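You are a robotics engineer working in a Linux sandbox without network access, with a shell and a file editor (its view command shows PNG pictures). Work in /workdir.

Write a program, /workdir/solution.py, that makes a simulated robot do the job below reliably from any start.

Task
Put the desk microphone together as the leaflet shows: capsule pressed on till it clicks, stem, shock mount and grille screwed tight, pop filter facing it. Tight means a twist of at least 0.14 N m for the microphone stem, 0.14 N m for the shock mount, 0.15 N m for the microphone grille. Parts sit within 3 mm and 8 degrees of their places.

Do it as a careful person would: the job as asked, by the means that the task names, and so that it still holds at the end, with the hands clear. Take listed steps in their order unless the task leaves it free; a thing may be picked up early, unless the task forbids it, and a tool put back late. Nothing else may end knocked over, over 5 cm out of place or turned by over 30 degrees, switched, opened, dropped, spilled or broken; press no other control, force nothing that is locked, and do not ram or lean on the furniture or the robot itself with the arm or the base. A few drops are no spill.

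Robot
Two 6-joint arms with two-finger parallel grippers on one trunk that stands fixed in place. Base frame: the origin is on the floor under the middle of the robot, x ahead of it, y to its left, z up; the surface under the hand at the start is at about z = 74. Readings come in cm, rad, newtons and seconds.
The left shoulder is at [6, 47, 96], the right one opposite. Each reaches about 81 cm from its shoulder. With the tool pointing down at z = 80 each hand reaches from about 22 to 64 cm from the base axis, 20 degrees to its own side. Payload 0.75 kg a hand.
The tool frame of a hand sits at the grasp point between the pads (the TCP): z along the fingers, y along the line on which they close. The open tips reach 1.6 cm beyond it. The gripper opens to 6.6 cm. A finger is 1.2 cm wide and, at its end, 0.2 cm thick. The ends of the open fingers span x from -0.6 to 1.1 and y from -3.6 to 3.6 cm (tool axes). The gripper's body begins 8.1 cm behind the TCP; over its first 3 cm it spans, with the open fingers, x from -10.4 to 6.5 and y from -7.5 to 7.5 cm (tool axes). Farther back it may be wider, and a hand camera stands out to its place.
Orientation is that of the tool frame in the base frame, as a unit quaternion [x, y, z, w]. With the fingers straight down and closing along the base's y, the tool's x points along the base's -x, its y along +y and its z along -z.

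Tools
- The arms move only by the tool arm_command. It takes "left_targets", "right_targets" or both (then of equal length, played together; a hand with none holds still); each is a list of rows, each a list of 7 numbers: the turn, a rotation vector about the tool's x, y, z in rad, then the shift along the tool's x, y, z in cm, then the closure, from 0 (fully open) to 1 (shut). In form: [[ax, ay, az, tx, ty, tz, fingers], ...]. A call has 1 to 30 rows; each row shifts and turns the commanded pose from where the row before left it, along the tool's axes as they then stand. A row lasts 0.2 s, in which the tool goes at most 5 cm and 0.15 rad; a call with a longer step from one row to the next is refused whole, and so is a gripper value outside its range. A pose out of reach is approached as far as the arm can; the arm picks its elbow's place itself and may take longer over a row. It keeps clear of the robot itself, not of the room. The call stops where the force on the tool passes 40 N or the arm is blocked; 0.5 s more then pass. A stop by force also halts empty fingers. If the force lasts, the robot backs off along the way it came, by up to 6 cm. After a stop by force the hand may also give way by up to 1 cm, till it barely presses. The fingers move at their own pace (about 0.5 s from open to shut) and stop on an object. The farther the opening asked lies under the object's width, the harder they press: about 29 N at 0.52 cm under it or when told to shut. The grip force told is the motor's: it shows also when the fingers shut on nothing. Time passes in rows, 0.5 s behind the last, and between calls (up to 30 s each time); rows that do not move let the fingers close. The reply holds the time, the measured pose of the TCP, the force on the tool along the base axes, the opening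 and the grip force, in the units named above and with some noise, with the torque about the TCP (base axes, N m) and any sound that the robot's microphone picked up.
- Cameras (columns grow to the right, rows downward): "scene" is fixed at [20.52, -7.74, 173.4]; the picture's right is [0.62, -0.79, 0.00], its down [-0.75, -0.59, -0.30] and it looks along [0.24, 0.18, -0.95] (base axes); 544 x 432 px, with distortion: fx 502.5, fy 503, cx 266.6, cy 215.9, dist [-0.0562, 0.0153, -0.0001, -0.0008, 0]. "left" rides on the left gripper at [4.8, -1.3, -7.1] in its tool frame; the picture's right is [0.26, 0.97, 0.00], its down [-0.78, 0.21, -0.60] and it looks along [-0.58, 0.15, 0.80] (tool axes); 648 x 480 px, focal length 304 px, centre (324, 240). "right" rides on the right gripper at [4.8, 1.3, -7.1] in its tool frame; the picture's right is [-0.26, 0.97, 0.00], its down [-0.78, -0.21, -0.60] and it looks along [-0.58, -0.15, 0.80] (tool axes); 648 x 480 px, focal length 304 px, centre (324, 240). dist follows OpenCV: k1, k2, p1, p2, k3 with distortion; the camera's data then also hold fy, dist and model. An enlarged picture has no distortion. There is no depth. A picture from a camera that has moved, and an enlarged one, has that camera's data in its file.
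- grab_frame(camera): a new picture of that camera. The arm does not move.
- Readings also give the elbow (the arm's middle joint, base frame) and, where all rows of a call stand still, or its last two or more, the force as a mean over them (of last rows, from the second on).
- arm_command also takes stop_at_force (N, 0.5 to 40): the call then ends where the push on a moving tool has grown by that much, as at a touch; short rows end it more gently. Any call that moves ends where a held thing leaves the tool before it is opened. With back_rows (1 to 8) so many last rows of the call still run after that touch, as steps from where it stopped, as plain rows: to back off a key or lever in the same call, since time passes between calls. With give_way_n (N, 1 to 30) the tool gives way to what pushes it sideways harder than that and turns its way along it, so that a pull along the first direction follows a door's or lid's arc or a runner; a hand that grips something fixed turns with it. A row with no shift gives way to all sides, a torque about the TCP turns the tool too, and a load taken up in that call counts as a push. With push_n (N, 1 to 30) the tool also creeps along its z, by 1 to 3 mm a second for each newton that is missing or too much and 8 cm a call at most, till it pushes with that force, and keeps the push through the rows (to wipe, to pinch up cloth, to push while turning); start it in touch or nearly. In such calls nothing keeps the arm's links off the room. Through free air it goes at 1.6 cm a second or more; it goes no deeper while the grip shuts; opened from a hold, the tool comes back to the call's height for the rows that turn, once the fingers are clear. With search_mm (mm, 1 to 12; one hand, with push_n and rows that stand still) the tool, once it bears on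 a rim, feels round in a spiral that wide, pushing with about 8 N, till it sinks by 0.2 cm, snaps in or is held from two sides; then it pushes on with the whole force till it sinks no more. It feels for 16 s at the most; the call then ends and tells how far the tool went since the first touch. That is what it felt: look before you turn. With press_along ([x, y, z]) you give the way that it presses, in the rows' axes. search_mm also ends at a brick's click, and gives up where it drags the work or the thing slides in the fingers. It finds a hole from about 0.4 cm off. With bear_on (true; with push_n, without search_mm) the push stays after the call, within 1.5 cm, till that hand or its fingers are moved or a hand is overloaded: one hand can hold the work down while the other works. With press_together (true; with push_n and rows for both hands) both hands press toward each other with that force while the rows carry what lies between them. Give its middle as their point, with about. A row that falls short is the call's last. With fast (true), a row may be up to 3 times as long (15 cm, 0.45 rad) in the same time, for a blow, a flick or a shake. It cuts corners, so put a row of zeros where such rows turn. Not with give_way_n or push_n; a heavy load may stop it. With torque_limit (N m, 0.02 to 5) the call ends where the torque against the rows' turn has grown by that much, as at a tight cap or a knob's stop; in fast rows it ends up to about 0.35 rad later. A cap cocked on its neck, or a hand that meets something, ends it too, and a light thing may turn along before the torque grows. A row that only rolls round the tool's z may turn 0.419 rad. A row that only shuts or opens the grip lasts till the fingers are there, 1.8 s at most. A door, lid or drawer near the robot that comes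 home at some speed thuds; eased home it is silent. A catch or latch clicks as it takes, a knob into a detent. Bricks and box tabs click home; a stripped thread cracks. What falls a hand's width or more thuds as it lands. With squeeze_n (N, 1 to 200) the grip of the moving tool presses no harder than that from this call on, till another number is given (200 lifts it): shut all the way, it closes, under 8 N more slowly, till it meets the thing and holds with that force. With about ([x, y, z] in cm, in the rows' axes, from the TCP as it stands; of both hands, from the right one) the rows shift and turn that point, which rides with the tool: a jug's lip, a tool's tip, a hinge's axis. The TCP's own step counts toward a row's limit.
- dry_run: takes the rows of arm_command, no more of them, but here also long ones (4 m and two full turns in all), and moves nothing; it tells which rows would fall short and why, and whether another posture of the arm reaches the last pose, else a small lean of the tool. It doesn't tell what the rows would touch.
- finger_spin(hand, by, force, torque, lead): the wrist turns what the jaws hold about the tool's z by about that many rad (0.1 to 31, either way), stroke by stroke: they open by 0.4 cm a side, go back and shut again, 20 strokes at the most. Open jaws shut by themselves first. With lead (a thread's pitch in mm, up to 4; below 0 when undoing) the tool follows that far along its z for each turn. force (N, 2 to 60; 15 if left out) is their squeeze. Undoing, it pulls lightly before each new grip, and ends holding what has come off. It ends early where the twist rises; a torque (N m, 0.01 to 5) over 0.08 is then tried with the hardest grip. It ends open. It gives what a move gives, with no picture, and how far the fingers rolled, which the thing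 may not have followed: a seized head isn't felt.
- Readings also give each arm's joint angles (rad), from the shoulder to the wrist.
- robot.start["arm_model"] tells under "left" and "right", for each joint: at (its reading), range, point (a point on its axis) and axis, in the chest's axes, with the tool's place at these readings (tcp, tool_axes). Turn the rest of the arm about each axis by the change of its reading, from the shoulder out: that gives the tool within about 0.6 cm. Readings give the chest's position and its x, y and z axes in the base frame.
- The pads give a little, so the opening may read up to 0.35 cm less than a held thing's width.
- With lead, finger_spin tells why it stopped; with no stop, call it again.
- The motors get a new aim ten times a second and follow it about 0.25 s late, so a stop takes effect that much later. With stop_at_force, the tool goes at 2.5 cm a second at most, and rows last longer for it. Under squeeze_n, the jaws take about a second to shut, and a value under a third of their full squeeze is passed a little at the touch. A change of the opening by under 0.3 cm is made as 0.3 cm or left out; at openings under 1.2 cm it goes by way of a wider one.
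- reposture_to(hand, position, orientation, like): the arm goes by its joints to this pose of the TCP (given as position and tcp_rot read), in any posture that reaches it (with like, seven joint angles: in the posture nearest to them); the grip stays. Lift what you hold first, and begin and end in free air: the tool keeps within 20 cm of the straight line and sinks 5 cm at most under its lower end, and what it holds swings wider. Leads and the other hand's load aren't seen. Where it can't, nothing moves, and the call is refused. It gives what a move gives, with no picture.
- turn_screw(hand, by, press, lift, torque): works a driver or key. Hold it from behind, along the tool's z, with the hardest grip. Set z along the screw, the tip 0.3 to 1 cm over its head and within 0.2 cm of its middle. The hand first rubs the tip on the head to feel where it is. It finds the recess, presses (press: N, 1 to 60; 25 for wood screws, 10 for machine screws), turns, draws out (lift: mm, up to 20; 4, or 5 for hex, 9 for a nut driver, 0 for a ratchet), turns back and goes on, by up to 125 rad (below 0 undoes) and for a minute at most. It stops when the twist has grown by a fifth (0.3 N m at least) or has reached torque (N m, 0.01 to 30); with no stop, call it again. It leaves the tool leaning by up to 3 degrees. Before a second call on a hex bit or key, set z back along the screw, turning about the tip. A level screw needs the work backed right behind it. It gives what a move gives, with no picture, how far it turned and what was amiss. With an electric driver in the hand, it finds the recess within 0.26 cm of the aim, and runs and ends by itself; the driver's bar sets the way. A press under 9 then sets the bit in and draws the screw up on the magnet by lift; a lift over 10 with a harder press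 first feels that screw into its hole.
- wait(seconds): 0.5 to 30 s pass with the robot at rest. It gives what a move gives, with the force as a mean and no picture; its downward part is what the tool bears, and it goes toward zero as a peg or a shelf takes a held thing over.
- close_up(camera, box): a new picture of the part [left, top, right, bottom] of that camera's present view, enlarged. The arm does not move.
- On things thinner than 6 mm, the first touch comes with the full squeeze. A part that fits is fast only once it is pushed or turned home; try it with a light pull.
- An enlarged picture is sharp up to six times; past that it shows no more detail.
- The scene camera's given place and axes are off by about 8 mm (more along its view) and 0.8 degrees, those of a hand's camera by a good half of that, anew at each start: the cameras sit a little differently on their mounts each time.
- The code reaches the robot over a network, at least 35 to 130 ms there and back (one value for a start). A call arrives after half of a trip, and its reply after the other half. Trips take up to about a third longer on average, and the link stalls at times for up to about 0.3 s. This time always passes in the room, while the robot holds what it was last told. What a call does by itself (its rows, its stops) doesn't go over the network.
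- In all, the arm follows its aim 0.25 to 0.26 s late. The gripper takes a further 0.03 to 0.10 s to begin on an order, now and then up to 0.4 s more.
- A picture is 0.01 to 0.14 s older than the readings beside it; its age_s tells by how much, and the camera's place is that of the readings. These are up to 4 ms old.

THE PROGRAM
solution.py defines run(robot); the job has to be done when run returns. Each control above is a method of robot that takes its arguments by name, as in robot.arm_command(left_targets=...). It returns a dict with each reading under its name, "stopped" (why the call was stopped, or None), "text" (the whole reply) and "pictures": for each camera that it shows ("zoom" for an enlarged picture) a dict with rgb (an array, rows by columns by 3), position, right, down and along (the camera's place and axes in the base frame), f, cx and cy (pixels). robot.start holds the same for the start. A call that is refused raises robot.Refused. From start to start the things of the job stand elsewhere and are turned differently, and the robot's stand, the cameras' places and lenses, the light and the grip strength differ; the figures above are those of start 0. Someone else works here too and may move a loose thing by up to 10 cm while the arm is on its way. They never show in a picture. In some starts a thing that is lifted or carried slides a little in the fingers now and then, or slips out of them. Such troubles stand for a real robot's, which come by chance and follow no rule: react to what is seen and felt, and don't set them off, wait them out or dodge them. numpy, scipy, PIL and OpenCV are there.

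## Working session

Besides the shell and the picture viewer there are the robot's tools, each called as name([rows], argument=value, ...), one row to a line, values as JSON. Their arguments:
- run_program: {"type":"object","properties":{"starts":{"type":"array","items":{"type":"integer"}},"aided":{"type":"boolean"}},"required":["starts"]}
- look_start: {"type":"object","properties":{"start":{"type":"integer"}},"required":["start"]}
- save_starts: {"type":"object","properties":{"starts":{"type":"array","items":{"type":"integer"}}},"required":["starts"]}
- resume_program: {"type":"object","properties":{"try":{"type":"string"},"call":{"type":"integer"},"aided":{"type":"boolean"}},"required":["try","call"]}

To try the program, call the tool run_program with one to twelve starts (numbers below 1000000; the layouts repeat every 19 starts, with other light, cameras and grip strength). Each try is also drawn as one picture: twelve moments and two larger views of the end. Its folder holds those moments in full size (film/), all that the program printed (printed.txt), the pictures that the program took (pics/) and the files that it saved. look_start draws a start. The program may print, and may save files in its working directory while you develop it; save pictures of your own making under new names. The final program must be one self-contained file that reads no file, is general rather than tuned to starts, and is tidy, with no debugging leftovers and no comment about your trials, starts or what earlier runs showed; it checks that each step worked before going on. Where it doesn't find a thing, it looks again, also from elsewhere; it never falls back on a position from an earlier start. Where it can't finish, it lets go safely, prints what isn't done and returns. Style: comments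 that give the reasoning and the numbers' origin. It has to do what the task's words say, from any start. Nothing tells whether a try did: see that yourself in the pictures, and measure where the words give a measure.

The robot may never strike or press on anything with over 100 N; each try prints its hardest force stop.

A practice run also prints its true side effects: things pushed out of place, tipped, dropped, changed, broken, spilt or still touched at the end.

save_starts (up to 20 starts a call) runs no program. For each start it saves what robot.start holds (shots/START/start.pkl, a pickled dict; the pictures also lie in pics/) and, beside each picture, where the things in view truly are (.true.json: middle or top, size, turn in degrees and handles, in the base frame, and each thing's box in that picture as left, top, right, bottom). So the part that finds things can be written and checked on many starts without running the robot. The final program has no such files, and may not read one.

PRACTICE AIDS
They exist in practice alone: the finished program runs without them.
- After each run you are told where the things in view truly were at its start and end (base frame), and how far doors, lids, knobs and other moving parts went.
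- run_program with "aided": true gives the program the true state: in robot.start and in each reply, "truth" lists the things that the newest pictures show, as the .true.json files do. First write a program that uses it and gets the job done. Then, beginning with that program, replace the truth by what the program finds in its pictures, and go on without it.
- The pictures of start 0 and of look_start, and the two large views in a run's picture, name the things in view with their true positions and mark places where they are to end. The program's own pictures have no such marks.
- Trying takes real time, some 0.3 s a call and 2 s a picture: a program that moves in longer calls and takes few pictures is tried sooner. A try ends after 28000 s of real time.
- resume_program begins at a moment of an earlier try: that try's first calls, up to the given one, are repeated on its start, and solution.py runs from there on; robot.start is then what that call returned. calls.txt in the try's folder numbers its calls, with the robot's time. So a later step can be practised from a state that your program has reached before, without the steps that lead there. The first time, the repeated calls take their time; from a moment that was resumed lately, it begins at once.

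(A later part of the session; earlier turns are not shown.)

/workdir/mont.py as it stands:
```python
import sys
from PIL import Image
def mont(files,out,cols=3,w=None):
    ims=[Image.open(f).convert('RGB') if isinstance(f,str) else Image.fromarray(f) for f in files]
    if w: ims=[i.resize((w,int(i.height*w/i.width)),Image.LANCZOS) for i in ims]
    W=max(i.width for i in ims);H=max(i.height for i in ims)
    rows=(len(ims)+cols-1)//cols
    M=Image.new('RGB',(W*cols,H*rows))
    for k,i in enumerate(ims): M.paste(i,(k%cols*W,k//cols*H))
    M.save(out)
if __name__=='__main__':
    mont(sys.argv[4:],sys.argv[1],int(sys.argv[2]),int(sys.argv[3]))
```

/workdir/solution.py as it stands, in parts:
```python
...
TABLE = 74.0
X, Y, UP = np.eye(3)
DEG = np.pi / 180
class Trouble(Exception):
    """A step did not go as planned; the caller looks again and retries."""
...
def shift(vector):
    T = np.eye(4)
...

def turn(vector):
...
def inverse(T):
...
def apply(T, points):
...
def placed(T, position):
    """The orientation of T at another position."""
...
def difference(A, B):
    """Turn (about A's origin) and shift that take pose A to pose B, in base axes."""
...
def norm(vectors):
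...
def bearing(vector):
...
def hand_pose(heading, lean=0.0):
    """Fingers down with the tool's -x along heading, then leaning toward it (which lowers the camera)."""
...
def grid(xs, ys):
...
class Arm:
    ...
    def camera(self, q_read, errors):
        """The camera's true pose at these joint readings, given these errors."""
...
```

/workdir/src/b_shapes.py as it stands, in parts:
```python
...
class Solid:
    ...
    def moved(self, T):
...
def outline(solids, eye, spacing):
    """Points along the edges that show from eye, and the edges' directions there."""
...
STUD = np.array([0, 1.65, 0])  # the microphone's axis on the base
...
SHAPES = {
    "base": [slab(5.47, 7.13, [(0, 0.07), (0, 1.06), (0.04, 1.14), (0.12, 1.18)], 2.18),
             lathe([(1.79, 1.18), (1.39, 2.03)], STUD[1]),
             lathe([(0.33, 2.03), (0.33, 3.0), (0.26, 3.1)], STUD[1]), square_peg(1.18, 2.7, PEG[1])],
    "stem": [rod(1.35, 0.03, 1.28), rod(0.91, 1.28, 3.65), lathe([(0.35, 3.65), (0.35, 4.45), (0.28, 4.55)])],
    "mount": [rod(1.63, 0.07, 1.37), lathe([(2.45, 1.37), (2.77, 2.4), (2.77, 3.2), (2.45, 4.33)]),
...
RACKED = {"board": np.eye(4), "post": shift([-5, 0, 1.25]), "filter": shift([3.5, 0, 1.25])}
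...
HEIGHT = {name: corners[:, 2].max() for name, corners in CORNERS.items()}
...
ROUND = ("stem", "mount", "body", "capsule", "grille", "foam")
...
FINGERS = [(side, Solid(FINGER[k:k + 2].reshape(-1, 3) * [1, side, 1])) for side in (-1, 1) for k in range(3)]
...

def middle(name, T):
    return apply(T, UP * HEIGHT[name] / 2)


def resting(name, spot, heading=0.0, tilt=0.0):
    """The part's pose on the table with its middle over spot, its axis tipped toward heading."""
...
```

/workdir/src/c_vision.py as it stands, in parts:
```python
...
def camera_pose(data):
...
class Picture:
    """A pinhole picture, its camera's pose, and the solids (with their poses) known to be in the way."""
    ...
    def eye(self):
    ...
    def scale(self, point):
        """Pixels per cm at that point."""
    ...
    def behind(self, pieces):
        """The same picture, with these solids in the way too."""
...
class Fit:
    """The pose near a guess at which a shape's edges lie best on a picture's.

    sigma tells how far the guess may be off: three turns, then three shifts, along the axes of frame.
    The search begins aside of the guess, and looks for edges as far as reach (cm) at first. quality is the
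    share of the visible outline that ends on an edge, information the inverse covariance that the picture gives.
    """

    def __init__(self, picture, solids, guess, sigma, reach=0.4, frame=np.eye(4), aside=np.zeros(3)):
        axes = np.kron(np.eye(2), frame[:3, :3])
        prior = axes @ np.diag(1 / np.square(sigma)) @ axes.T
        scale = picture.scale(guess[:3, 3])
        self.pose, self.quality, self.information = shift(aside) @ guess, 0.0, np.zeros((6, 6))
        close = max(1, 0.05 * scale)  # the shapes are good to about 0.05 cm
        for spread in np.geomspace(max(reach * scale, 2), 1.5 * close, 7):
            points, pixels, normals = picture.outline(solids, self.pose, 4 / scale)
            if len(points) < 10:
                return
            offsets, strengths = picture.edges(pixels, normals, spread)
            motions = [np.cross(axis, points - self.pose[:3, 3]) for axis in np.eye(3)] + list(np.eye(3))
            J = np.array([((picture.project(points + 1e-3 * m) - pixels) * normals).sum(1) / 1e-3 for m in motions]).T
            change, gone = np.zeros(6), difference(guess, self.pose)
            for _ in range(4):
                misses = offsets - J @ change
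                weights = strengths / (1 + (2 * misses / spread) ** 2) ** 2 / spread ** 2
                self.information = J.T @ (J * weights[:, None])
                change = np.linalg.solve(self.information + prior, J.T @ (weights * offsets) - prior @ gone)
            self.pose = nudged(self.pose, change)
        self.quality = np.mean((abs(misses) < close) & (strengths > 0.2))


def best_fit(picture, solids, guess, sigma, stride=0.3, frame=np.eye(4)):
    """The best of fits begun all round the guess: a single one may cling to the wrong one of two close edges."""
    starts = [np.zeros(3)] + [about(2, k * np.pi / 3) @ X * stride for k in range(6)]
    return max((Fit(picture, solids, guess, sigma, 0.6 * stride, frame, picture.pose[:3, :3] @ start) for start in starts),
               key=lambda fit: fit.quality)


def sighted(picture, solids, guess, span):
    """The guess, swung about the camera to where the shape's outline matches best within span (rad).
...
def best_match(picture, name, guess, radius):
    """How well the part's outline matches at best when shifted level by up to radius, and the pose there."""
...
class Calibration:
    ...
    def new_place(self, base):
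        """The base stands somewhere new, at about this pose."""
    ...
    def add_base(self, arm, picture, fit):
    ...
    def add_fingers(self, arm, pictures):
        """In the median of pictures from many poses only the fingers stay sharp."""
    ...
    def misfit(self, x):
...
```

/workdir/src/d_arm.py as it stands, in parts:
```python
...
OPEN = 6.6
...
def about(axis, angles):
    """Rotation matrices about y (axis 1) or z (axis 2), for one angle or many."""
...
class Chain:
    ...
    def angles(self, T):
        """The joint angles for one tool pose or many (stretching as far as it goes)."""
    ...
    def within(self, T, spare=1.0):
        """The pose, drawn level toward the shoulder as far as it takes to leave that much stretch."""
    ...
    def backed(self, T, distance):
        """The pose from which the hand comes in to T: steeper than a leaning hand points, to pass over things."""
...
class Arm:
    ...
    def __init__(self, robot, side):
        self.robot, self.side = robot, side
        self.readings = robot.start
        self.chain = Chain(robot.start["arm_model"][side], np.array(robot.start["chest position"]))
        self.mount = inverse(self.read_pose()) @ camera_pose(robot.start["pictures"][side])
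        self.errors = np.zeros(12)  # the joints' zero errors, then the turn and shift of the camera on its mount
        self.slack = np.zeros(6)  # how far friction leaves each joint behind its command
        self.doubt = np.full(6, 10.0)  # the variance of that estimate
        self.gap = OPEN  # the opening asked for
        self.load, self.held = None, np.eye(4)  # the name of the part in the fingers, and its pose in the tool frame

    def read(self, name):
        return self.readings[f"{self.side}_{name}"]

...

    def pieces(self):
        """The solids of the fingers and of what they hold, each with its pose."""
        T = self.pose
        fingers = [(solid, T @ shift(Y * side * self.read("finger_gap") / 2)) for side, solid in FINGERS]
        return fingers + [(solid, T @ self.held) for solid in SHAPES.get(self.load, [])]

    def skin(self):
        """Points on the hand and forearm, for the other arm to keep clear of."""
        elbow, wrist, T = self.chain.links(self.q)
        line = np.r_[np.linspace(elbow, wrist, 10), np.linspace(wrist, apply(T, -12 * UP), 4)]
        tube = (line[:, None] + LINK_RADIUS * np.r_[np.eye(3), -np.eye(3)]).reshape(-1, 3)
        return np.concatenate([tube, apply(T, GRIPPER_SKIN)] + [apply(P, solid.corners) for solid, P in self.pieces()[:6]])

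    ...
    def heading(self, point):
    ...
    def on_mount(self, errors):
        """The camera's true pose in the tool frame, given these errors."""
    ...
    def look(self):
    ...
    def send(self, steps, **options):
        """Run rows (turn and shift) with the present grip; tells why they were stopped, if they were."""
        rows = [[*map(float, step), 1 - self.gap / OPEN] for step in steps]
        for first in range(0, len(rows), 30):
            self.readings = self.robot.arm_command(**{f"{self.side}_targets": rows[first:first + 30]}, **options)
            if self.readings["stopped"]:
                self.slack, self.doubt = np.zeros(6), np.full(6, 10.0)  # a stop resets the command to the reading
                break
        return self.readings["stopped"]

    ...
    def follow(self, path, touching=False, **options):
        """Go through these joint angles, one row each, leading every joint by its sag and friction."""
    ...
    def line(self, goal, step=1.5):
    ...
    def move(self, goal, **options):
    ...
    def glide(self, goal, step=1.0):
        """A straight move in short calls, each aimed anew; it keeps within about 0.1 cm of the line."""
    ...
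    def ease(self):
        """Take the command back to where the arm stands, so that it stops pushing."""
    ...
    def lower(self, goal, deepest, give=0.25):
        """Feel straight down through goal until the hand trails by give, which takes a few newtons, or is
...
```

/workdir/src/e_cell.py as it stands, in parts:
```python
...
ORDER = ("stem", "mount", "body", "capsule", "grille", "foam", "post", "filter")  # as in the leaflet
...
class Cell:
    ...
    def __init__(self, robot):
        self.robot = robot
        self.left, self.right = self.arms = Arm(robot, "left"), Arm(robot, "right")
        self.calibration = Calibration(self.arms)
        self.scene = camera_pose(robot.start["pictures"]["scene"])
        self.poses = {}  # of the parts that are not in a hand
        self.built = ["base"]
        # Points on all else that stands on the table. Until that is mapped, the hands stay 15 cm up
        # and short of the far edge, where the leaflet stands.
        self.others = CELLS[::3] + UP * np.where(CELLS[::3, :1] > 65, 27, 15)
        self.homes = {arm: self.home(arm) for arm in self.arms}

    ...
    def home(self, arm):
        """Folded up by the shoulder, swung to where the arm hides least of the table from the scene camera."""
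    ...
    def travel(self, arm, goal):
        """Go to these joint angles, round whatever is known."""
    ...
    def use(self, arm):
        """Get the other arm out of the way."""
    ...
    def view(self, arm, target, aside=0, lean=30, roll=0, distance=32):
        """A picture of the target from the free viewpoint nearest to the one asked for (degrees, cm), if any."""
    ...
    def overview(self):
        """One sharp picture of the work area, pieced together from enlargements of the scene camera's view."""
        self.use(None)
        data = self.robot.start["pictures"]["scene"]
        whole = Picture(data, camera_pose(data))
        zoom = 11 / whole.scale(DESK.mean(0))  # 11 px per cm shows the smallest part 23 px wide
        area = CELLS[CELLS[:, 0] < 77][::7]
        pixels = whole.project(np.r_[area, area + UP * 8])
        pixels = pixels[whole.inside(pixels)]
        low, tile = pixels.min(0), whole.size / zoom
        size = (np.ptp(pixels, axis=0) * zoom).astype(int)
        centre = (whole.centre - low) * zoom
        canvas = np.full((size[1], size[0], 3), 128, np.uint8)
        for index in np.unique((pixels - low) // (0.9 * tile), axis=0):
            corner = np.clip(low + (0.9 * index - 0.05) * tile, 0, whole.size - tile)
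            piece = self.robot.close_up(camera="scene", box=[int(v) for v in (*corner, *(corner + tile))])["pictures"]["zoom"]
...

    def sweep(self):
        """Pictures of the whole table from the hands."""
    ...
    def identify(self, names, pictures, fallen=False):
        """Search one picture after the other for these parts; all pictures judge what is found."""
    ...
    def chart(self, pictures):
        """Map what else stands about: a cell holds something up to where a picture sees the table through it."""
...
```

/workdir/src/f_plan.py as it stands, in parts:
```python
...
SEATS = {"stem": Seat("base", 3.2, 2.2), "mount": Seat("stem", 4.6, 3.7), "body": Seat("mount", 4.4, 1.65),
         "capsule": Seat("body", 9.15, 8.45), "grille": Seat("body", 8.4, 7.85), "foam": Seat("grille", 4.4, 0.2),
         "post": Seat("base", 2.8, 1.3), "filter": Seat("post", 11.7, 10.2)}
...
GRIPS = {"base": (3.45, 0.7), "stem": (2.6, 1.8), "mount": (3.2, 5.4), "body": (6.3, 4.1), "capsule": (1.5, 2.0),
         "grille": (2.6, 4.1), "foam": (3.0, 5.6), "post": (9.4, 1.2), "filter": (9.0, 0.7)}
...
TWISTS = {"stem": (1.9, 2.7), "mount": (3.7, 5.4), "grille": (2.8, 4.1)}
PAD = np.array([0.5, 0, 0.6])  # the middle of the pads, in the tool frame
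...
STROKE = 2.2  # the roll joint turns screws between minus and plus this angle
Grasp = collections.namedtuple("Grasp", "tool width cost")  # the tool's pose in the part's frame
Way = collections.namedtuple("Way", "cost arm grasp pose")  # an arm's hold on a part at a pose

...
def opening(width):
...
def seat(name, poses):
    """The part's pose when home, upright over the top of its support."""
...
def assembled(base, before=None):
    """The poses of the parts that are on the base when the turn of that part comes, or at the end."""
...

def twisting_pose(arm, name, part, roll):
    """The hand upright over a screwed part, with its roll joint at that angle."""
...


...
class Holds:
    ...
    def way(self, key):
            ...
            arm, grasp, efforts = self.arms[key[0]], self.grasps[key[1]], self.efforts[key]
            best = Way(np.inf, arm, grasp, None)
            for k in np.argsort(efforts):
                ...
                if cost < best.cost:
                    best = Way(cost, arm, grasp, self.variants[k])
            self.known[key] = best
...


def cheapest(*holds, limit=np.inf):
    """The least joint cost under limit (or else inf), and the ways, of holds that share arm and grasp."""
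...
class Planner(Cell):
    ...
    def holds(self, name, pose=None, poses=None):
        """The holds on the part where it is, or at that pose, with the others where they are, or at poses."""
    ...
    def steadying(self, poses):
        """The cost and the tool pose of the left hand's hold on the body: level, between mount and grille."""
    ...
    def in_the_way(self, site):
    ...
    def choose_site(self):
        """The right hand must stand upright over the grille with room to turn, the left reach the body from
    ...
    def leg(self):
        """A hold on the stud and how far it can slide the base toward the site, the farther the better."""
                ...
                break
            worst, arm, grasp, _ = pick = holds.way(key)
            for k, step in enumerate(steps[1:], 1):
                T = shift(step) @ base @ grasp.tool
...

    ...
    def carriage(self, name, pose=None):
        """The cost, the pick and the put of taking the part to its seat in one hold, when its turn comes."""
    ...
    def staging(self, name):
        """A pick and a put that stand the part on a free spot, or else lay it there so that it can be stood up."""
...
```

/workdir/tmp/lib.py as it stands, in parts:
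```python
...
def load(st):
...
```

```bash
cd /workdir; export OMP_NUM_THREADS=1 OPENBLAS_NUM_THREADS=1
python3 - <<'E'
def sub(p,*pairs):
    s=open(p).read()
    for a,b in zip(pairs[::2],pairs[1::2]):
        assert s.count(a)==1,(p,a,s.count(a))
        s=s.replace(a,b)
    open(p,'w').write(s)
sub('src/c_vision.py',
'''    sigma tells how far the guess may be off: three turns, then three shifts, along the axes of frame.
''','''    sigma tells how far the guess may be off: three turns about the axes of frame, then three shifts along them.
''',
'''    def __init__(self, picture, solids, guess, sigma, reach=0.4, frame=np.eye(4), aside=np.zeros(3)):
        axes = np.kron(np.eye(2), frame[:3, :3])
        prior = axes @ np.diag(1 / np.square(sigma)) @ axes.T
''','''    def __init__(self, picture, solids, guess, sigma, reach=0.4, frame=None, aside=np.zeros(3)):
        frame = shift(guess[:3, 3]) if frame is None else frame
        to_frame = np.kron(np.eye(2), frame[:3, :3].T)
        to_frame[3:, :3] = frame[:3, :3].T @ np.cross(np.eye(3), (frame - guess)[:3, 3]).T
        prior = to_frame.T @ np.diag(1 / np.square(sigma)) @ to_frame
''',
'stride=0.3, frame=np.eye(4)):','stride=0.3, frame=None):')
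sub('src/b_shapes.py',
'''def middle(name, T):''','''def finger_pieces(tool, gap):
    """The solids of a hand's fingers, each with its pose."""
    return [(solid, tool @ shift(Y * side * gap / 2)) for side, solid in FINGERS]


def middle(name, T):''')
sub('src/d_arm.py',
'''    def pieces(self):
        """The solids of the fingers and of what they hold, each with its pose."""
        T = self.pose
        fingers = [(solid, T @ shift(Y * side * self.read("finger_gap") / 2)) for side, solid in FINGERS]
        return fingers + [(solid, T @ self.held) for solid in SHAPES.get(self.load, [])]
''','''    def pieces(self):
        return finger_pieces(self.pose, self.read("finger_gap"))
''','for solid, P in self.pieces()[:6]])','for solid, P in self.pieces()])')
sub('src/e_cell.py',
'''        self.scene = camera_pose(robot.start["pictures"]["scene"])
''','''        self.first_view = robot.start["pictures"]["scene"]
        self.scene = camera_pose(self.first_view)  # the scene camera's pose, corrected once the hands have seen the base
''','''        data = self.robot.start["pictures"]["scene"]
        whole = Picture(data, camera_pose(data))
''','''        whole = Picture(self.first_view, camera_pose(self.first_view))
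''',
'''        self.built = ["base"]
''','''        self.built, self.fast = ["base"], ["base"]  # the parts that are on their seats, and those that are home
''')
sub('src/f_plan.py',
'''Way = collections.namedtuple("Way", "cost arm grasp pose")''','''Way = collections.namedtuple("Way", "cost arm grasp pose key")''',
'Way(np.inf, arm, grasp, None)','Way(np.inf, arm, grasp, None, key)','Way(cost, arm, grasp, self.variants[k])','Way(cost, arm, grasp, self.variants[k], key)',
'''            worst, arm, grasp, _ = pick = holds.way(key)
''','''            worst, arm, grasp, *_ = pick = holds.way(key)
''',
'''def twisting_pose(''','''BUILT = assembled(np.eye(4))


def twisting_pose(''')
E
cat > src/g_hand.py <<'E'


# ---------------------------------------------------------------- handling parts

class Handler(Planner):
    """Takes parts, sets them down and slides the base, each time guided by the hand's own camera."""

    def find(self, arm, name, guess, radius):
        """The pose of a loose part that should be within radius of the guess."""
        picture = arm.look().behind(self.pieces([name]))
        tilting = 0.02 if name in RACKED else 0.01
        yawing = 0.001 if name in ROUND and abs(guess[2, 2]) > 0.5 else 0.15
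        fit = best_fit(picture, SHAPES[name], best_match(picture, name, guess, radius)[1],
                       [tilting, tilting, yawing, 0.5, 0.5, 0.25], 0.2)
        if fit.quality < 0.3:
            raise Trouble(f"the {name} is not where it was expected")
        self.poses[name] = fit.pose
        return fit.pose

    def measure(self, arm):
        """Find how the load sits in the fingers; returns the picture, with the load as a thing in the way.

        The pads centre it and square it up, but it may slide between them and pivot about y.
        """
        name, T, picture = arm.load, arm.pose, arm.look()
        fit = best_fit(picture, SHAPES[name], T @ arm.held, [0.015, 0.06, 0.015, 0.3, 0.08, 0.3], 0.25, T @ shift(PAD))
        if fit.quality < 0.25 or arm.read("finger_gap") < 0.3:
            raise Trouble(f"the {name} is not in the fingers")
        arm.held = inverse(T) @ fit.pose
        return picture.behind([(solid, fit.pose) for solid in SHAPES[name]])

    def close_on(self, arm, name, width):
        """Foam would be squashed flat by the full force, so it is only narrowed by 0.3 cm."""
        if abs(arm.fingers(width - 0.3 if name == "foam" else 0) - width) > 0.6:
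            raise Trouble(f"the fingers have missed the {name}")

    def grip(self, name, way):
        """Close the fingers on a loose part, finding it anew twice on the way in."""
        arm, tool, pose = way.arm, way.grasp.tool, way.pose
        self.use(arm)
        arm.fingers(opening(way.grasp.width))
        self.travel(arm, arm.chain.angles(arm.chain.backed(pose @ tool, 7)))
        pose = self.find(arm, name, pose, 2)
        for back in (6.5, 3.5):
            arm.glide(arm.chain.backed(pose @ tool, back), 1.5)
        arm.glide(self.find(arm, name, pose, 0.4) @ tool)
        self.close_on(arm, name, way.grasp.width)

    def take(self, name, way):
        arm = way.arm
        self.grip(name, way)
        arm.load, arm.way, arm.held = name, way, inverse(way.grasp.tool)
        del self.poses[name]
        arm.glide(shift(2.5 * UP) @ arm.pose, 0.7)  # straight up, which frees a part from its peg
        self.measure(arm)

    def let_go(self, arm, gap, back=4):
        """Stop pushing, so that the hand doesn't spring when it opens, and back away."""
        arm.ease()
        arm.fingers(gap)
        arm.load = None
        arm.glide(arm.chain.backed(arm.pose, back))

    def put(self, way):
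        """Set the load down on the table."""
        arm, name = way.arm, way.arm.load
        self.travel(arm, arm.chain.angles(shift(2.5 * UP) @ way.pose @ way.grasp.tool))
        self.measure(arm)
        goal = way.pose @ inverse(arm.held)
        arm.glide(shift(0.8 * UP) @ goal)
        arm.lower(goal, 1.2)
        self.let_go(arm, opening(way.grasp.width))
        self.poses[name] = way.pose
        self.find(arm, name, way.pose, 0.7)
        arm.move(arm.chain.backed(arm.pose, 3))

    def arrange(self, urgent):
        """Move the parts that stand in the way, or that no easy hold takes to their seats. If an urgent one
        can't be taken, its nearest neighbour is moved first; the others wait for their turn."""
        moves = collections.Counter()
        for _ in range(16):
            loose = [name for name in ORDER if name not in self.built and (name in ROUND or not self.racked(name))]
            hindering = self.in_the_way(self.site)
            todo = [name for name in loose
                    if name in hindering or self.carriage(name)[0] >= (10 if moves[name] < 3 else np.inf)]
            costs = {name: cheapest(self.holds(name))[0] for name in loose}
            name = min((name for name in todo if costs[name] < np.inf), key=costs.get, default=None)
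            if name is None:
                stuck = [self.poses[name][:3, 3] for name in todo if name in urgent + hindering]
                if not stuck:
                    return
                name = min((name for name in loose if costs[name] < np.inf and not moves[name]),
                           key=lambda name: norm(self.poses[name][:3, 3] - stuck[0]), default=None)
            if name is None:
                break
            moves[name] += 1
            pick, put = self.staging(name)
            self.take(name, pick)
            self.put(put)
        raise Trouble("the parts can't be laid out within reach")

    def racked(self, name):
        return self.poses[name][2, 3] > TABLE + 0.6 and self.poses[name][2, 2] > 0.9

    def slide(self):
        """Slide the base to the site by its stud: it is heavier than a hand may lift."""
        for _ in range(6):
            if norm((self.site - self.poses["base"])[:2, 3]) < 1.5:
                self.site = self.poses["base"]
                return
            way, step = self.leg()
            arm = way.arm
            self.grip("base", way)
            start = arm.pose
            step = step * (1 + 0.7 / norm(step))  # the hand trails by about so much against the base's friction
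            arm.follow(arm.line(shift(step) @ start, 0.8), touching=True)
            self.poses["base"] = shift((arm.pose - start)[:3, 3] * [1, 1, 0]) @ self.poses["base"]
            self.let_go(arm, opening(way.grasp.width), 7)
            self.find(arm, "base", self.poses["base"], 2)
        raise Trouble("the base doesn't come to its place")
E
cat > src/h_join.py <<'E'


# ---------------------------------------------------------------- joining parts

def rolls(angle, step):
    """Rows that roll the tool by that angle, in steps of at most that size."""
    count = int(abs(angle) / step) + 1
    return [np.r_[0, 0, angle / count, 0, 0, 0]] * count


class Fitter(Handler):
    """Seats the parts and makes them fast."""

    def sight(self, picture, name, rise=0.0):
        """Find all that is fast as one shape, and then one part by itself, since the body and the post have
        play. That part is expected so much higher than when it is home."""
        base = resting("base", middle("base", self.poses["base"]), bearing(self.poses["base"][:, 0]))
        solids = [solid.moved(BUILT[part]) for part in self.fast for solid in SHAPES[part]]
        fit = best_fit(picture.behind(self.pieces(self.fast)), solids, base, [0.01, 0.01, 0.03, 0.5, 0.5, 0.3], 0.4)
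        if fit.quality < 0.3:
            raise Trouble("the microphone is not where it was")
        self.poses |= {part: fit.pose @ BUILT[part] for part in self.built}
        if name != "base":
            fit = best_fit(picture.behind(self.pieces([name])), SHAPES[name], shift(rise * UP) @ self.poses[name],
                           [0.015, 0.015, 0.01, 0.12, 0.12, 0.08 + rise / 2], 0.15)
            self.poses[name] = fit.pose
        return fit.quality

    def tap(self, arm, goal, spot, rim, deepest):
        """Rise, come down over the spot and feel for the seat. The friction in the joints is steady only after
        some way in one direction, hence the run-up. Returns the height reached."""
        arm.move(shift(spot + UP * (rim + 1.1)) @ goal)
        if (arm.pose - goal)[2, 3] < rim + 0.4:
            return -np.inf  # a thread has caught and holds the hand down
        arm.move(shift(spot + UP * (rim + 0.45)) @ goal)
        return arm.lower(shift(spot) @ goal, deepest)

    def feel(self, arm, name, goal):
        """Tap at the likeliest spots round the goal, where the part touches its seat, until it sinks in."""
        rim, needed = 0.0, 0.8
        if SEATS[name].rim - SEATS[name].home < 1.2:
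            # These sink in by 0.3 to 0.6 cm, no more than the eye errs; a tap beside the hole tells the rim's height.
            rim, needed = self.tap(arm, goal, 0.5 * goal[:3, 1], 0.3, 1.2), 0.2
        spots = grid(*[np.linspace(-0.6, 0.6, 31)] * 2)
        belief = np.exp(-0.5 * (norm(spots) / 0.2) ** 2)
        for _ in range(8):
            if self.tap(arm, goal, spots[belief.argmax()], rim, needed + 0.1 - rim) < rim - needed:
                return True
            # A part finds its hole from about 0.15 cm off, so the hole is unlikely to be that near to this tap.
            belief *= 1 - 0.9 * np.exp(-(norm((spots - (arm.pose - goal)[:3, 3])[:, :2]) / 0.15) ** 4)
        return False

    def insert(self, name, way):
        """Carry the load to its seat, let it sink in as far as it goes by itself, and let go."""
        arm, (support, rim, home) = way.arm, SEATS[name]
        spin = inverse(seat(name, self.poses)) @ way.pose
        goal = shift(UP * (rim - home)) @ way.pose @ inverse(arm.held)
        self.travel(arm, arm.chain.angles(arm.chain.within(shift(3.5 * UP) @ goal, 0.3)))
        for _ in range(4):
            for height in (2.2, 1.5):
                arm.glide(shift(height * UP) @ goal)
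                self.sight(self.measure(arm), support)
                goal = shift(UP * (rim - home)) @ seat(name, self.poses) @ spin @ inverse(arm.held)
            if name == "foam" or self.feel(arm, name, goal):
                break
        else:
            arm.glide(shift(2.5 * UP) @ goal)
            raise Trouble(f"the {name} doesn't find its seat")
        if name == "foam":  # it centres itself on the grille's dome and drags with about 4 N, slipping a little
            arm.glide(shift(UP * (home - rim - 0.6)) @ goal, 0.5)
        else:
            arm.ease()
            arm.lower(arm.pose, rim - home, 0.4)
        self.let_go(arm, opening(way.grasp.width))
        self.poses[name] = seat(name, self.poses)
        self.built.append(name)
        if self.sight(arm.look(), name, 0.4 * (name in TWISTS)) < 0.25:
            raise Trouble(f"the {name} has not stayed on its seat")
        arm.move(arm.chain.backed(arm.pose, 3))

    def come_over(self, name, tool, rise):
        """Bring the right hand to a pose for work on a seated part; tool gives it from the part's pose."""
        arm = self.right
        self.travel(arm, arm.chain.angles(arm.chain.backed(tool(self.poses[name]), 5)))
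        if self.sight(arm.look(), name, rise) < 0.25:
            raise Trouble(f"the {name} is not on its seat")
        goal = tool(seat(name, self.poses) + np.c_[np.zeros((4, 3)), (self.poses[name] - seat(name, self.poses))[:, 3] * [1, 1, 0, 0]])
        arm.glide(arm.chain.backed(goal, 4))
        return goal

    def steady_body(self):
        """The body turns freely in the mount, so the left hand holds it while the grille is screwed on."""
        arm = self.left
        self.use(arm)
        cost, T = self.steadying(self.poses)
        if cost == np.inf:
            raise Trouble("the left hand can't get at the body")
        arm.fingers(OPEN)
        self.travel(arm, arm.chain.angles(arm.chain.backed(T, 7)))
        for back in (4, 0):
            before = middle("body", self.poses["body"])
            self.sight(arm.look(), "body")
            T = shift(middle("body", self.poses["body"]) - before) @ T
            arm.glide(arm.chain.backed(T, back))
        self.close_on(arm, "body", GRIPS["body"][1])

    def twist(self, arm):
        """The torque against tightening (N m); it includes the roll joint's own friction."""
        return -np.dot(arm.read("wrist_torque"), arm.pose[:3, 2])

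    def stroke(self, arm, idle):
        """Roll on to the stroke's end; tells whether the thread has come tight on the way.

        Tight is 0.3 N m over the idle torque, twice what is asked, as the reading errs by about 0.05. Or it is
        0.2 N m kept up for 0.2 rad, because a smooth table lets the whole base turn before that.
        """
        while arm.q[5] < STROKE - 0.1:
            if arm.send(rolls(min(STROKE - arm.q[5], 2.8), 0.1), torque_limit=0.1):
                twists = []
                while len(twists) < 14 or (len(twists) < 50 and max(twists[-4:]) > 0.12):
                    arm.send(rolls(0.015, 0.1))
                    twists.append(self.twist(arm) - idle)
                    if np.mean(twists[-2:]) > 0.3 or sum(twist > 0.2 for twist in twists) >= 14:
                        return True
        return False

    def screw(self, name):
        """Turn the part home in strokes of 0.7 turns; the threads take three to five turns."""
        arm, width = self.right, TWISTS[name][1]
        if name == "grille":
            self.steady_body()
        else:
            self.use(arm)
        arm.fingers(opening(width))
        goal = self.come_over(name, lambda pose: twisting_pose(arm, name, pose, -STROKE - 0.3), 0.4)
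        arm.glide(shift(0.2 * UP) @ goal)
        idle = []
        for _ in range(5):  # turning freely, the joint shows its own friction
            arm.send(rolls(0.06, 0.1))
            idle.append(self.twist(arm))
        for _ in range(14):
            self.close_on(arm, name, width)
            tight = self.stroke(arm, np.mean(idle))
            if tight:
                break
            arm.fingers(opening(width))
            arm.send(rolls(-STROKE - arm.q[5], 0.4))
        self.let_go(arm, opening(width), 5)
        if name == "grille":
            self.let_go(self.left, OPEN, 7)
        if not tight:
            raise Trouble(f"the {name} doesn't come tight")

    def press(self, name, forces):
        """Press the part down with the shut fingertips, harder and harder; tells whether it clicked."""
        arm, clicked = self.right, False
        self.use(arm)
        arm.fingers(OPEN)
        goal = self.come_over(name, lambda pose: placed(hand_pose(arm.heading(pose[:3, 3])), apply(pose, UP * HEIGHT[name]))
                              @ shift([-0.6, 0, -1.6]), 0.1)  # the middle of the fingertips on the part's top
        arm.fingers(0)
        arm.glide(shift(1.2 * UP) @ goal)
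        arm.lower(goal, 0.8)
        for force in forces:
            arm.send([np.zeros(6)] * 5, push_n=force)
            clicked = bool(arm.readings.get("heard"))
            if clicked:
                break
        arm.forget_slack()
        arm.glide(shift(3 * UP) @ goal)
        arm.fingers(OPEN)
        return clicked

    def fasten(self, name):
        """The body, the post and the filter just rest on their seats."""
        if name in TWISTS:
            self.screw(name)
        elif name == "capsule" and not self.press(name, (10, 16, 20, 24, 27, 30, 30)):
            raise Trouble("the capsule doesn't click")
        elif name == "foam":
            self.press(name, (6,))
        self.fast.append(name)
E
cat > src/i_job.py <<'E'


# ---------------------------------------------------------------- the job

class Job(Fitter):
    """The steps in their order, and what is done when one fails."""

    def calibrate(self):
        """Look at the base from ten sides and rolls with each hand; returns those pictures, truly placed."""
        calibration, shots = self.calibration, []
        calibration.new_place(self.poses["base"])
        for arm in self.arms:
            self.use(arm)
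            pictures, sighted_before = [], len(calibration.sightings)
            for k, roll in enumerate((0, 70, 140, 100, 30, -40, -110, -140, -70, 0)):
                for picture in self.view(arm, calibration.base()[:3, 3], (0, 25, -25)[k % 3], (20, 45)[k % 2], roll,
                                         (26, 32, 32, 26)[k % 4]):
                    count = len(calibration.sightings) - sighted_before
                    guess = sighted(picture, SHAPES["base"], calibration.base(), (0.24, 0.12, 0.04)[(count > 0) + (count > 3)])
                    fit = Fit(picture, SHAPES["base"], guess, [0.15] * 3 + [3] * 3, 0.7)
                    pictures.append(picture)
                    shots.append((arm, arm.q - arm.errors[:6], picture))
                    if fit.quality > 0.5:
                        calibration.add_base(arm, picture, fit)
            if len(calibration.sightings) < sighted_before + 6:
                raise Trouble(f"the {arm.side} hand doesn't see the base well enough")
            calibration.add_fingers(arm, pictures)
        for arm, q, picture in shots:
            T = arm.chain.tool(q + arm.errors[:6])
            picture.pose, picture.blockers = T @ arm.on_mount(arm.errors), finger_pieces(T, OPEN)
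        return [picture for _, _, picture in shots]

    def explore(self):
        """Find the base, calibrate the arms on it, then find the other parts and map what else stands about."""
        scene = self.overview()
        self.identify(["base"], [scene])
        if "base" not in self.poses:
            raise Trouble("the base is nowhere to be seen")
        pictures = self.calibrate()
        self.scene = scene.pose = self.calibration.base() @ inverse(self.poses["base"]) @ self.scene
        self.poses["base"] = self.calibration.base()
        pictures = [scene] + self.sweep() + pictures
        self.identify(["rack", *ROUND], pictures)
        if "rack" in self.poses:
            rack = self.poses.pop("rack")
            self.poses |= {name: rack @ T for name, T in RACKED.items()}
        self.chart(pictures)

    def work(self):
        if not self.built[1:]:
            self.choose_site()
            self.arrange([])
            self.slide()
        for name in ORDER:
            if name not in self.built:
                if self.carriage(name)[0] >= 10:
                    self.arrange([name])
                _, pick, put = self.carriage(name)
                if pick is None:
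                    raise Trouble(f"no hand can take the {name} to its seat")
                self.take(name, pick)
                self.insert(name, put)
            if name not in self.fast:
                self.fasten(name)
        self.use(None)


def run(robot):
    job = Job(robot)
    job.explore()
    job.work()
E
python3 - <<'E'
def sub(p,*pairs):
    s=open(p).read()
    for a,b in zip(pairs[::2],pairs[1::2]):
        assert s.count(a)==1,(p,a,s.count(a))
        s=s.replace(a,b)
    open(p,'w').write(s)
sub('/workdir/src/d_arm.py',
'''        self.slack = np.zeros(6)  # how far friction leaves each joint behind its command
        self.doubt = np.full(6, 10.0)  # the variance of that estimate
''','''        self.forget_slack()
''','''    def read(self, name):''','''    def forget_slack(self):
        self.slack = np.zeros(6)  # how far friction leaves each joint behind its command
        self.doubt = np.full(6, 10.0)  # the variance of that estimate

    def read(self, name):''',
'''self.slack, self.doubt = np.zeros(6), np.full(6, 10.0)  # a stop''','''self.forget_slack()  # a stop''',
'''in the fingers, and its pose in the tool frame
''','''in the fingers, and its pose in the tool frame
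        self.way = None  # how it was taken
''')
sub('/workdir/src/h_join.py',
'''        goal = tool(seat(name, self.poses) + np.c_[np.zeros((4, 3)), (self.poses[name] - seat(name, self.poses))[:, 3] * [1, 1, 0, 0]])
''','''        pose = self.poses[name].copy()
        pose[2, 3] = seat(name, self.poses)[2, 3]  # from above, heights are seen best on the whole microphone
        goal = tool(pose)
''')
E
cat > dev/wrap.py <<'E'


# ======== DEV WRAPPER
import pickle, time, os, sys, glob, traceback, resource
np.set_printoptions(suppress=True, linewidth=220, precision=2)
LOG = open('log.txt', 'w')
class Dev: calls = 0; t = 0; truth = {}; fits = []; pics = []; n = 0; job = None; cpu0 = time.process_time(); t0 = time.time()
def log(*a): print(f'{Dev.calls:4d} {Dev.t:5.0f}', *a, file=LOG, flush=True)
NAMES={'microphone base':'base','microphone stem':'stem','shock mount':'mount','microphone body':'body','microphone capsule':'capsule','microphone grille':'grille','foam windshield':'foam','pop filter post':'post','pop filter':'filter','peg board':'board'}
def truth_pose(t):
    T = turn(UP * t['yaw'] * DEG) @ turn(Y * t['tilt'] * DEG); return placed(T, t['centre'] - T[:3, 2] * t['size'][2] / 2)
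def tr(n):
    t = Dev.truth.get(n); return t and (t['centre'], t['yaw'], t['tilt'])
def err(n, T):
    t = Dev.truth.get(n)
    return None if t is None else (apply(T, UP * t['size'][2] / 2) - t['centre']).round(2)
class Proxy:
    def __init__(s, r): s.r = r; s.start = r.start; s.Refused = r.Refused
    def __getattr__(s, k):
        f = getattr(s.r, k)
        def call(**kw):
            r = f(**kw); Dev.calls += 1; Dev.t = r.get('time', Dev.t)
            if 'pictures' in r and r['pictures']:
                Dev.truth = {NAMES[t['name']]: t for t in r.get('truth') or [] if t['name'] in NAMES}; Dev.n += 1
            if r.get('stopped') and 'torque grew' not in r['stopped']: log('   STOP', r['stopped'][:150])
            if r.get('heard'): log('   HEARD', r['heard'])
            return r
        return call
def draw(pic, solids, T, size=300):
    o = (255 * (pic.smooth / 255) ** .7).astype('u1')
    uv = pic.outline(solids, T, 4 / pic.scale(T[:3, 3]))[1]
    if not len(uv): return cv2.resize(o, (size, size))
    c = (uv.min(0) + uv.max(0)) / 2; k = min(3, .75 * size / np.ptp(uv, axis=0).max().clip(1))
    o = cv2.warpAffine(o, np.c_[np.eye(2) * k, size / 2 - k * c], (size, size), flags=cv2.INTER_CUBIC)
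    for u in (uv - c) * k + size / 2: cv2.circle(o, tuple((u * 16).astype(int).tolist()), 12, (255, 0, 0), -1, cv2.LINE_AA, 4)
    return o
_bf = best_fit
def best_fit(picture, solids, guess, sigma, *a, **k):
    f = _bf(picture, solids, guess, sigma, *a, **k); n = next((n for n in SHAPES if SHAPES[n] is solids), 'built'); who = sys._getframe(1).f_code.co_name
    d = difference(guess, f.pose); m = 'base' if n == 'built' else n; tag = f'{Dev.calls:04d}_{who}_{n}'
    log(f'   {who} {n} q{f.quality:.2f} d', (d[:3] / DEG).round(1), d[3:], 'err', err(m, f.pose), 'tilt', Dev.truth.get(m, {}).get('tilt'), 'pic', Dev.n)
    os.makedirs('fits', exist_ok=True); im = draw(picture, solids, f.pose); cv2.putText(im, f'{tag} {f.quality:.2f}', (3, 12), 0, .42, (255, 255, 0), 1, cv2.LINE_AA); cv2.imwrite(f'fits/{tag}.jpg', im[..., ::-1])
    pickle.dump(dict(n=Dev.n, f=picture.focal, c=picture.centre, pose=picture.pose, name=n, guess=guess, sigma=sigma, a=a, k=k, fit=f.pose, truth=Dev.truth, fast=list(Dev.job.fast),
        blockers=[(next(((m, i) for m in SHAPES for i, x in enumerate(SHAPES[m]) if x is s), None) or ('finger', [x for _, x in FINGERS].index(s)), T) for s, T in picture.blockers]), open(f'fits/{tag}.pkl', 'wb'))
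    return f
def desc(w):
    T = w.pose @ w.grasp.tool; return f"{w.arm.side[0]} lean{np.degrees(np.arcsin(-T[2,0])):.0f} c{w.cost:.1f} at{w.pose[:3,3].round(1)} q{w.arm.chain.angles(T).round(1)}"
def checkpoint(job, tag):
    r = job.robot; job.robot = job.left.robot = job.right.robot = None
    F = job.calibration.fingers; job.calibration.fingers = {}
    class P(pickle.Pickler):
        def reducer_override(s, o):
            return (str, ('@' + o.__name__,)) if False else NotImplemented
        def persistent_id(s, o): return o.__name__ if isinstance(o, type) and globals().get(o.__name__) is o and o.__module__ == __name__ else None
    P(open(f'state_{Dev.calls}.pkl', 'wb')).dump(job); job.robot = job.left.robot = job.right.robot = r; job.calibration.fingers = F
    log('CHECKPOINT', tag, f'cpu {time.process_time()-Dev.cpu0:.0f} real {time.time()-Dev.t0:.0f} mem {resource.getrusage(0).ru_maxrss>>10}')
def hook(cls, name, before=None, after=None):
    f = getattr(cls, name, None)
    if f is None: return
    def g(self, *a, **k):
        if before: before(self, *a, **k)
        r = f(self, *a, **k)
        if after: after(self, r, *a, **k)
        return r
    setattr(cls, name, g)
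def show_poses(j, *a, **k):
    j.robot.grab_frame(camera='scene') if AIDED else 0
    log('poses', *[f'{n}{j.poses[n][:2,3].round()}{"" if j.poses[n][2,2]>.9 else "L"}:{err(n, j.poses[n])}' for n in j.poses], 'others', len(j.others))
AIDED = False
hook(Job, 'calibrate', after=lambda j, r, *a: log('calibrated', len(j.calibration.sightings), 'rms', j.calibration.misfit(np.r_[j.left.errors, j.right.errors, np.ravel(j.calibration.bases)])[:6*len(j.calibration.sightings)].std().round(2), *[(a.errors[:6] / DEG).round(1) for a in j.arms], err('base', j.calibration.base())))
hook(Job, 'explore', after=lambda j, r: (show_poses(j), checkpoint(j, 'explored')))
hook(Job, 'survey', before=lambda j, *a: checkpoint(j, 'survey'), after=show_poses)
hook(Job, 'choose_site', after=lambda j, r: log('site', apply(j.site, STUD)))
hook(Job, 'grip', before=lambda j, n, w: (checkpoint(j, 'grip ' + n), log('GRIP', n, desc(w))), after=lambda j, r, n, w: log('   gap', w.arm.read('finger_gap')))
hook(Job, 'put', before=lambda j, w: log('PUT', desc(w)))
hook(Job, 'insert', before=lambda j, n, w: log('INSERT', n, desc(w)))
hook(Job, 'fasten', before=lambda j, n: (checkpoint(j, 'fasten ' + n)))
hook(Job, 'tap', after=lambda j, r, arm, goal, spot, rim, deep: log('   tap', spot[:2], 'at', (arm.pose - goal)[:3, 3], 'F', arm.read('force')))
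hook(Job, 'let_go', before=lambda j, arm, *a: log('   let go', arm.side, arm.load, arm.load and (arm.pose @ arm.held)[:3, 3], 'F', arm.read('force')))
TW = []
hook(Job, 'twist', after=lambda j, r, arm: TW.append(round(float(r), 2)))
hook(Job, 'stroke', after=lambda j, r, arm, idle: (log('   stroke', r, f'idle {idle:.2f} roll {arm.q[5]:.2f} gap', arm.read('finger_gap'), arm.pose[:3, 3], 'F', arm.read('force'), TW), TW.clear()))
hook(Job, 'recover', before=lambda j, *a: log('TROUBLE', *a))
_init = Trouble.__init__
def _trouble(s, *a): _init(s, *a); log('!! trouble:', *a)
Trouble.__init__ = _trouble
hook(Job, '__init__', after=lambda j, r, robot: setattr(Dev, 'job', j))
_run = run
def run(robot):
    global AIDED
    AIDED = 'truth' in robot.start
    proxy = Proxy(robot)
    try:
        if RESUME:
            class U(pickle.Unpickler):
                def persistent_load(s, n): return globals()[n]
            job = Dev.job = U(open(f'/workdir/runs/{RESUME[0]}/state_{RESUME[1]}.pkl', 'rb')).load(); Dev.calls = RESUME[1]; AIDED = RESUME[2]
            job.robot = job.left.robot = job.right.robot = proxy
            resumed(job)
        else:
            _run(proxy)
    except BaseException:
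        log(traceback.format_exc()[-1500:])
    log('END', Dev.job.fast, f'cpu {time.process_time()-Dev.cpu0:.0f} real {time.time()-Dev.t0:.0f} mem {resource.getrusage(0).ru_maxrss>>10}')
def resumed(job): job.work()
E
cat > mk.sh <<'E'
#!/bin/bash
# mk.sh [final | RUN CALL [extra.py]]
cd /workdir; cat src/[a-i]_*.py > solution.py
if [ "$1" != final ]; then cat dev/wrap.py >> solution.py
  if [ -n "$1" ]; then echo "RESUME=('$1',$2,True)" >> solution.py; [ -n "$3" ] && cat $3 >> solution.py; else echo "RESUME=None" >> solution.py; fi
fi
python3 -c "import solution" ; rm -f log.txt
E
chmod +x mk.sh; ./mk.sh; git init -q . 2>/dev/null; printf 'runs\nshots\ntmp\npics\nstart0\n__pycache__\n' > .gitignore; git add -A >/dev/null 2>&1; git -c user.name=a -c user.email=a@b commit -qm first; echo ok
```

```text
okbash: git: command not found
```

run_program(starts=[6], aided=true)

```text
start 6: the program ran to its end; ended at 225 s after 118 calls; force stops 0; side effects: none; picture: runs/047_start6/film.png
truly, at the start (base frame, cm): microphone base middle [59.1, 6.3, 75.6], turned 90.0 degrees; microphone body middle [34.4, 29.4, 78.6], turned 179.0 degrees; foam windshield middle [64.1, -18.4, 76.8], turned 171.0 degrees; pop filter post middle [54.7, -8.7, 81.0], turned -114.0 degrees; pop filter middle [51.2, -16.5, 80.2], turned -114.0 degrees; microphone stem middle [42.3, 4.9, 75.2], turned -173.0 degrees; shock mount middle [58.9, 19.3, 76.2], turned -32.0 degrees; microphone capsule middle [48.7, 25.4, 74.9], turned 28.0 degrees; microphone grille middle [42.6, 19.4, 76.2], turned 179.0 degrees; peg board middle [52.6, -13.3, 75.2], turned -114.0 degrees; red sign letter middle [42.5, 36.0, 77.6], turned -98.0 degrees
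truly, at the end (base frame, cm): microphone base middle [59.1, 6.3, 75.6], turned 90.0 degrees; foam windshield middle [64.1, -18.4, 76.8], turned 171.0 degrees; pop filter post middle [54.7, -8.7, 81.0], turned -114.0 degrees; pop filter middle [51.2, -16.5, 80.2], turned -114.0 degrees; microphone stem middle [37.8, -14.7, 76.3], turned 112.0 degrees; shock mount middle [58.9, 19.3, 76.2], turned -32.0 degrees; microphone capsule middle [48.7, 25.4, 74.9], turned 28.0 degrees; microphone grille middle [42.6, 19.4, 76.2], turned 179.0 degrees; microphone leaflet middle [79.2, 6.3, 87.3], turned -90.0 degrees; peg board middle [52.6, -13.3, 75.2], turned -114.0 degrees; green sign letter middle [63.5, 40.0, 77.6], turned 105.0 degrees; red sign letter middle [42.5, 36.0, 77.6], turned -98.0 degrees; wooden grip middle [48.0, -56.0, 77.7], turned -90.0 degrees; pink sign letter middle [43.0, 45.5, 77.6], turned -75.0 degrees; grey sign letter middle [63.0, 50.0, 77.6], turned -85.0 degrees
```

```bash
cd /workdir; cat > last.sh <<'E'
d=$(ls -d runs/* | tail -1); echo $d; tail -n ${1:-60} $d/log.txt | cut -c1-${2:-260}
E
sh last.sh 60 400
```

```text
runs/047_start6
  54   113 calibrated 20 rms 0.55 [ 2.6  0.   0.1 -3.4  2.9  0.4] [-1.7 -0.5  0.5  7.1 -1.5 -1.4] [-0.08  1.1  -0.24]
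  70   146 poses base[59.  7.]:[-0.08  1.1  -0.24] grille[42. 20.]:[-0.43  0.82  0.01] stem[45.  6.]L:[ 0.04  0.82 -0.01] mount[59. 20.]:[-0.34  0.85 -0.04] capsule[48. 26.]:[-0.45  0.75 -0.01] foam[ 64. -17.]:[ 0.01  1.03 -0.16] body[34. 30.]:[-0.58  0.51  0.01] board[ 53. -12.]:[ 0.02  1.01 -0.14] post[55. -8.]:[-0.12  1.01 -0.09] filter[ 51. -15.]:[-0.01  1.01 -0.14] others 3181
  70   146 CHECKPOINT explored cpu 32 real 100 mem 503
  70   146 site [33.    0.   73.77]
  70   146 CHECKPOINT grip stem cpu 33 real 102 mem 503
  70   146 GRIP stem r lean50 c7.2 at[44.6  6.  75.6] q[ 1.2  1.1  1.1 -1.1  0.8  1.8]
  73   171    find stem q0.70 d [ 0. -0. -2.] [ 0.24 -0.08 -0.23] err [-0.33  0.8  -0.24] tilt 100 pic 36
  77   174    find stem q0.68 d [-0.   0.2  0.6] [ 0.17  0.05 -0.09] err [-0.22  0.83 -0.33] tilt 100 pic 37
  82   178    gap 1.78
  87   182    measure stem q0.74 d [-0.2  1.4  0. ] [-0.09 -0.02 -0.09] err [-0.24  0.82 -0.35] tilt 100 pic 38
  87   182 PUT r lean-50 c6.4 at[ 38. -14.  74.] q[ 1.1  1.   1.2 -0.7  1.5 -0.7]
  89   188    measure stem q0.82 d [ 0.2 -0.4 -0. ] [-0.    0.03  0.01] err [0.1  0.66 0.21] tilt 1 pic 39
  95   193    let go right stem [ 37.96 -14.02  74.18] F [-6.7, -5.5, 14.9]
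 102   198    find stem q0.86 d [-0.2 -0.1 -0. ] [-0.06  0.04  0.08] err [0.14 0.75 0.12] tilt 0 pic 40
 103   199 CHECKPOINT grip base cpu 35 real 121 mem 503
 103   199 GRIP base l lean30 c0.9 at[59.   7.4 73.8] q[-0.7  1.   0.9  0.1  0.7 -0.2]
 109   217    find base q0.87 d [ 0.3 -0.   0. ] [-0.04  0.07  0.05] err [-0.06  1.24 -0.19] tilt 0 pic 41
 113   220    find base q0.84 d [ 0.1 -0.1  0.1] [ 0.01 -0.06 -0.01] err [-0.1   1.23 -0.2 ] tilt 0 pic 42
 118   225 !! trouble: the fingers have missed the base
 118   225 Traceback (most recent call last):
  File "solution.py", line 1734, in run
    _run(proxy)
    ~~~~^^^^^^^
  File "solution.py", line 1633, in run
    job.work()
    ~~~~~~~~^^
  File "solution.py", line 1615, in work
    self.slide()
    ~~~~~~~~~~^^
  File "solution.py", line 1371, in slide
    self.grip("base", way)
    ~~~~~~~~~^^^^^^^^^^^^^
  File "solution.py", line 1695, in g
    r = f(self, *a, **k)
  File "solution.py", line 1305, in grip
    self.close_on(arm, name, way.grasp.width)
    ~~~~~~~~~~~~~^^^^^^^^^^^^^^^^^^^^^^^^^^^^
  File "solution.py", line 1293, in close_on
    raise Trouble(f"the fingers have missed the {name}")
<run_path>.Trouble: the fingers have missed the base

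 118   225 END ['base'] cpu 35 real 131 mem 503
```

```bash
cd /workdir; d=runs/047_start6; ls $d $d/film; python3 mont.py tmp/a.png 4 300 $d/fits/*.jpg; tail -3 $d/calls.txt; python3 - <<'E'
from PIL import Image
print(Image.open('/workdir/runs/047_start6/film.png').size)
E
```

```text
runs/047_start6:
calls.txt
film
film.png
fits
log.txt
pics
printed.txt
solution.py
state_103.pkl
state_70.pkl

runs/047_start6/film:
00_0s.png
01_11s.png
02_38s.png
03_51s.png
04_69s.png
05_92s.png
06_105s.png
07_129s.png
08_146s.png
09_172s.png
10_207s.png
11_225s.png
116 223.0 s arm_command
117 223.8 s arm_command
118 224.8 s arm_command
(1280, 1000)
```

View /workdir/tmp/a.png

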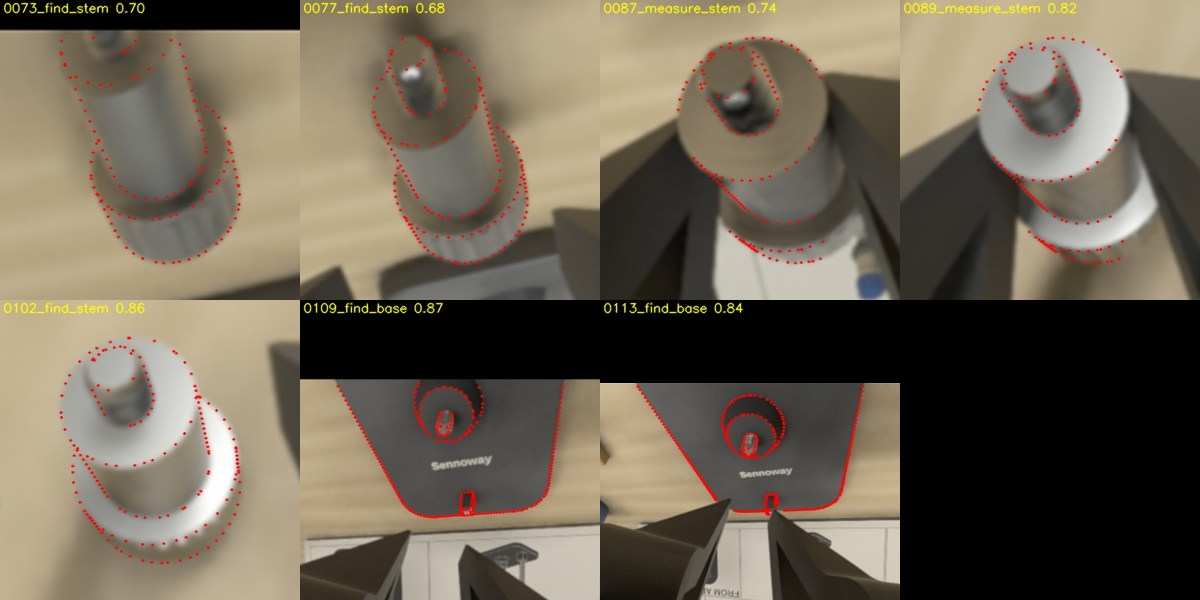

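```bash
cd /workdir; cat > sub.py <<'E'
import glob
def sub(*pairs):
    for a,b in zip(pairs[::2],pairs[1::2]):
        hits=[p for p in sorted(glob.glob('/workdir/src/[a-i]_*.py'))+['/workdir/dev/wrap.py'] if a in open(p).read()]
        assert len(hits)==1 and open(hits[0]).read().count(a)==1,(a,hits)
        s=open(hits[0]).read(); open(hits[0],'w').write(s.replace(a,b))
E
python3 - <<'E'
from sub import sub
sub('''            tool = shift(UP * height) @ hand_pose(heading * DEG, lean * DEG) @ shift(-PAD - UP * back)
''','''            centre = UP * height + STUD * (name == "base")
            tool = shift(centre) @ hand_pose(heading * DEG, lean * DEG) @ shift(-PAD - UP * back)
''')
E
./mk.sh 047_start6 103
```

```text
(no output)
```

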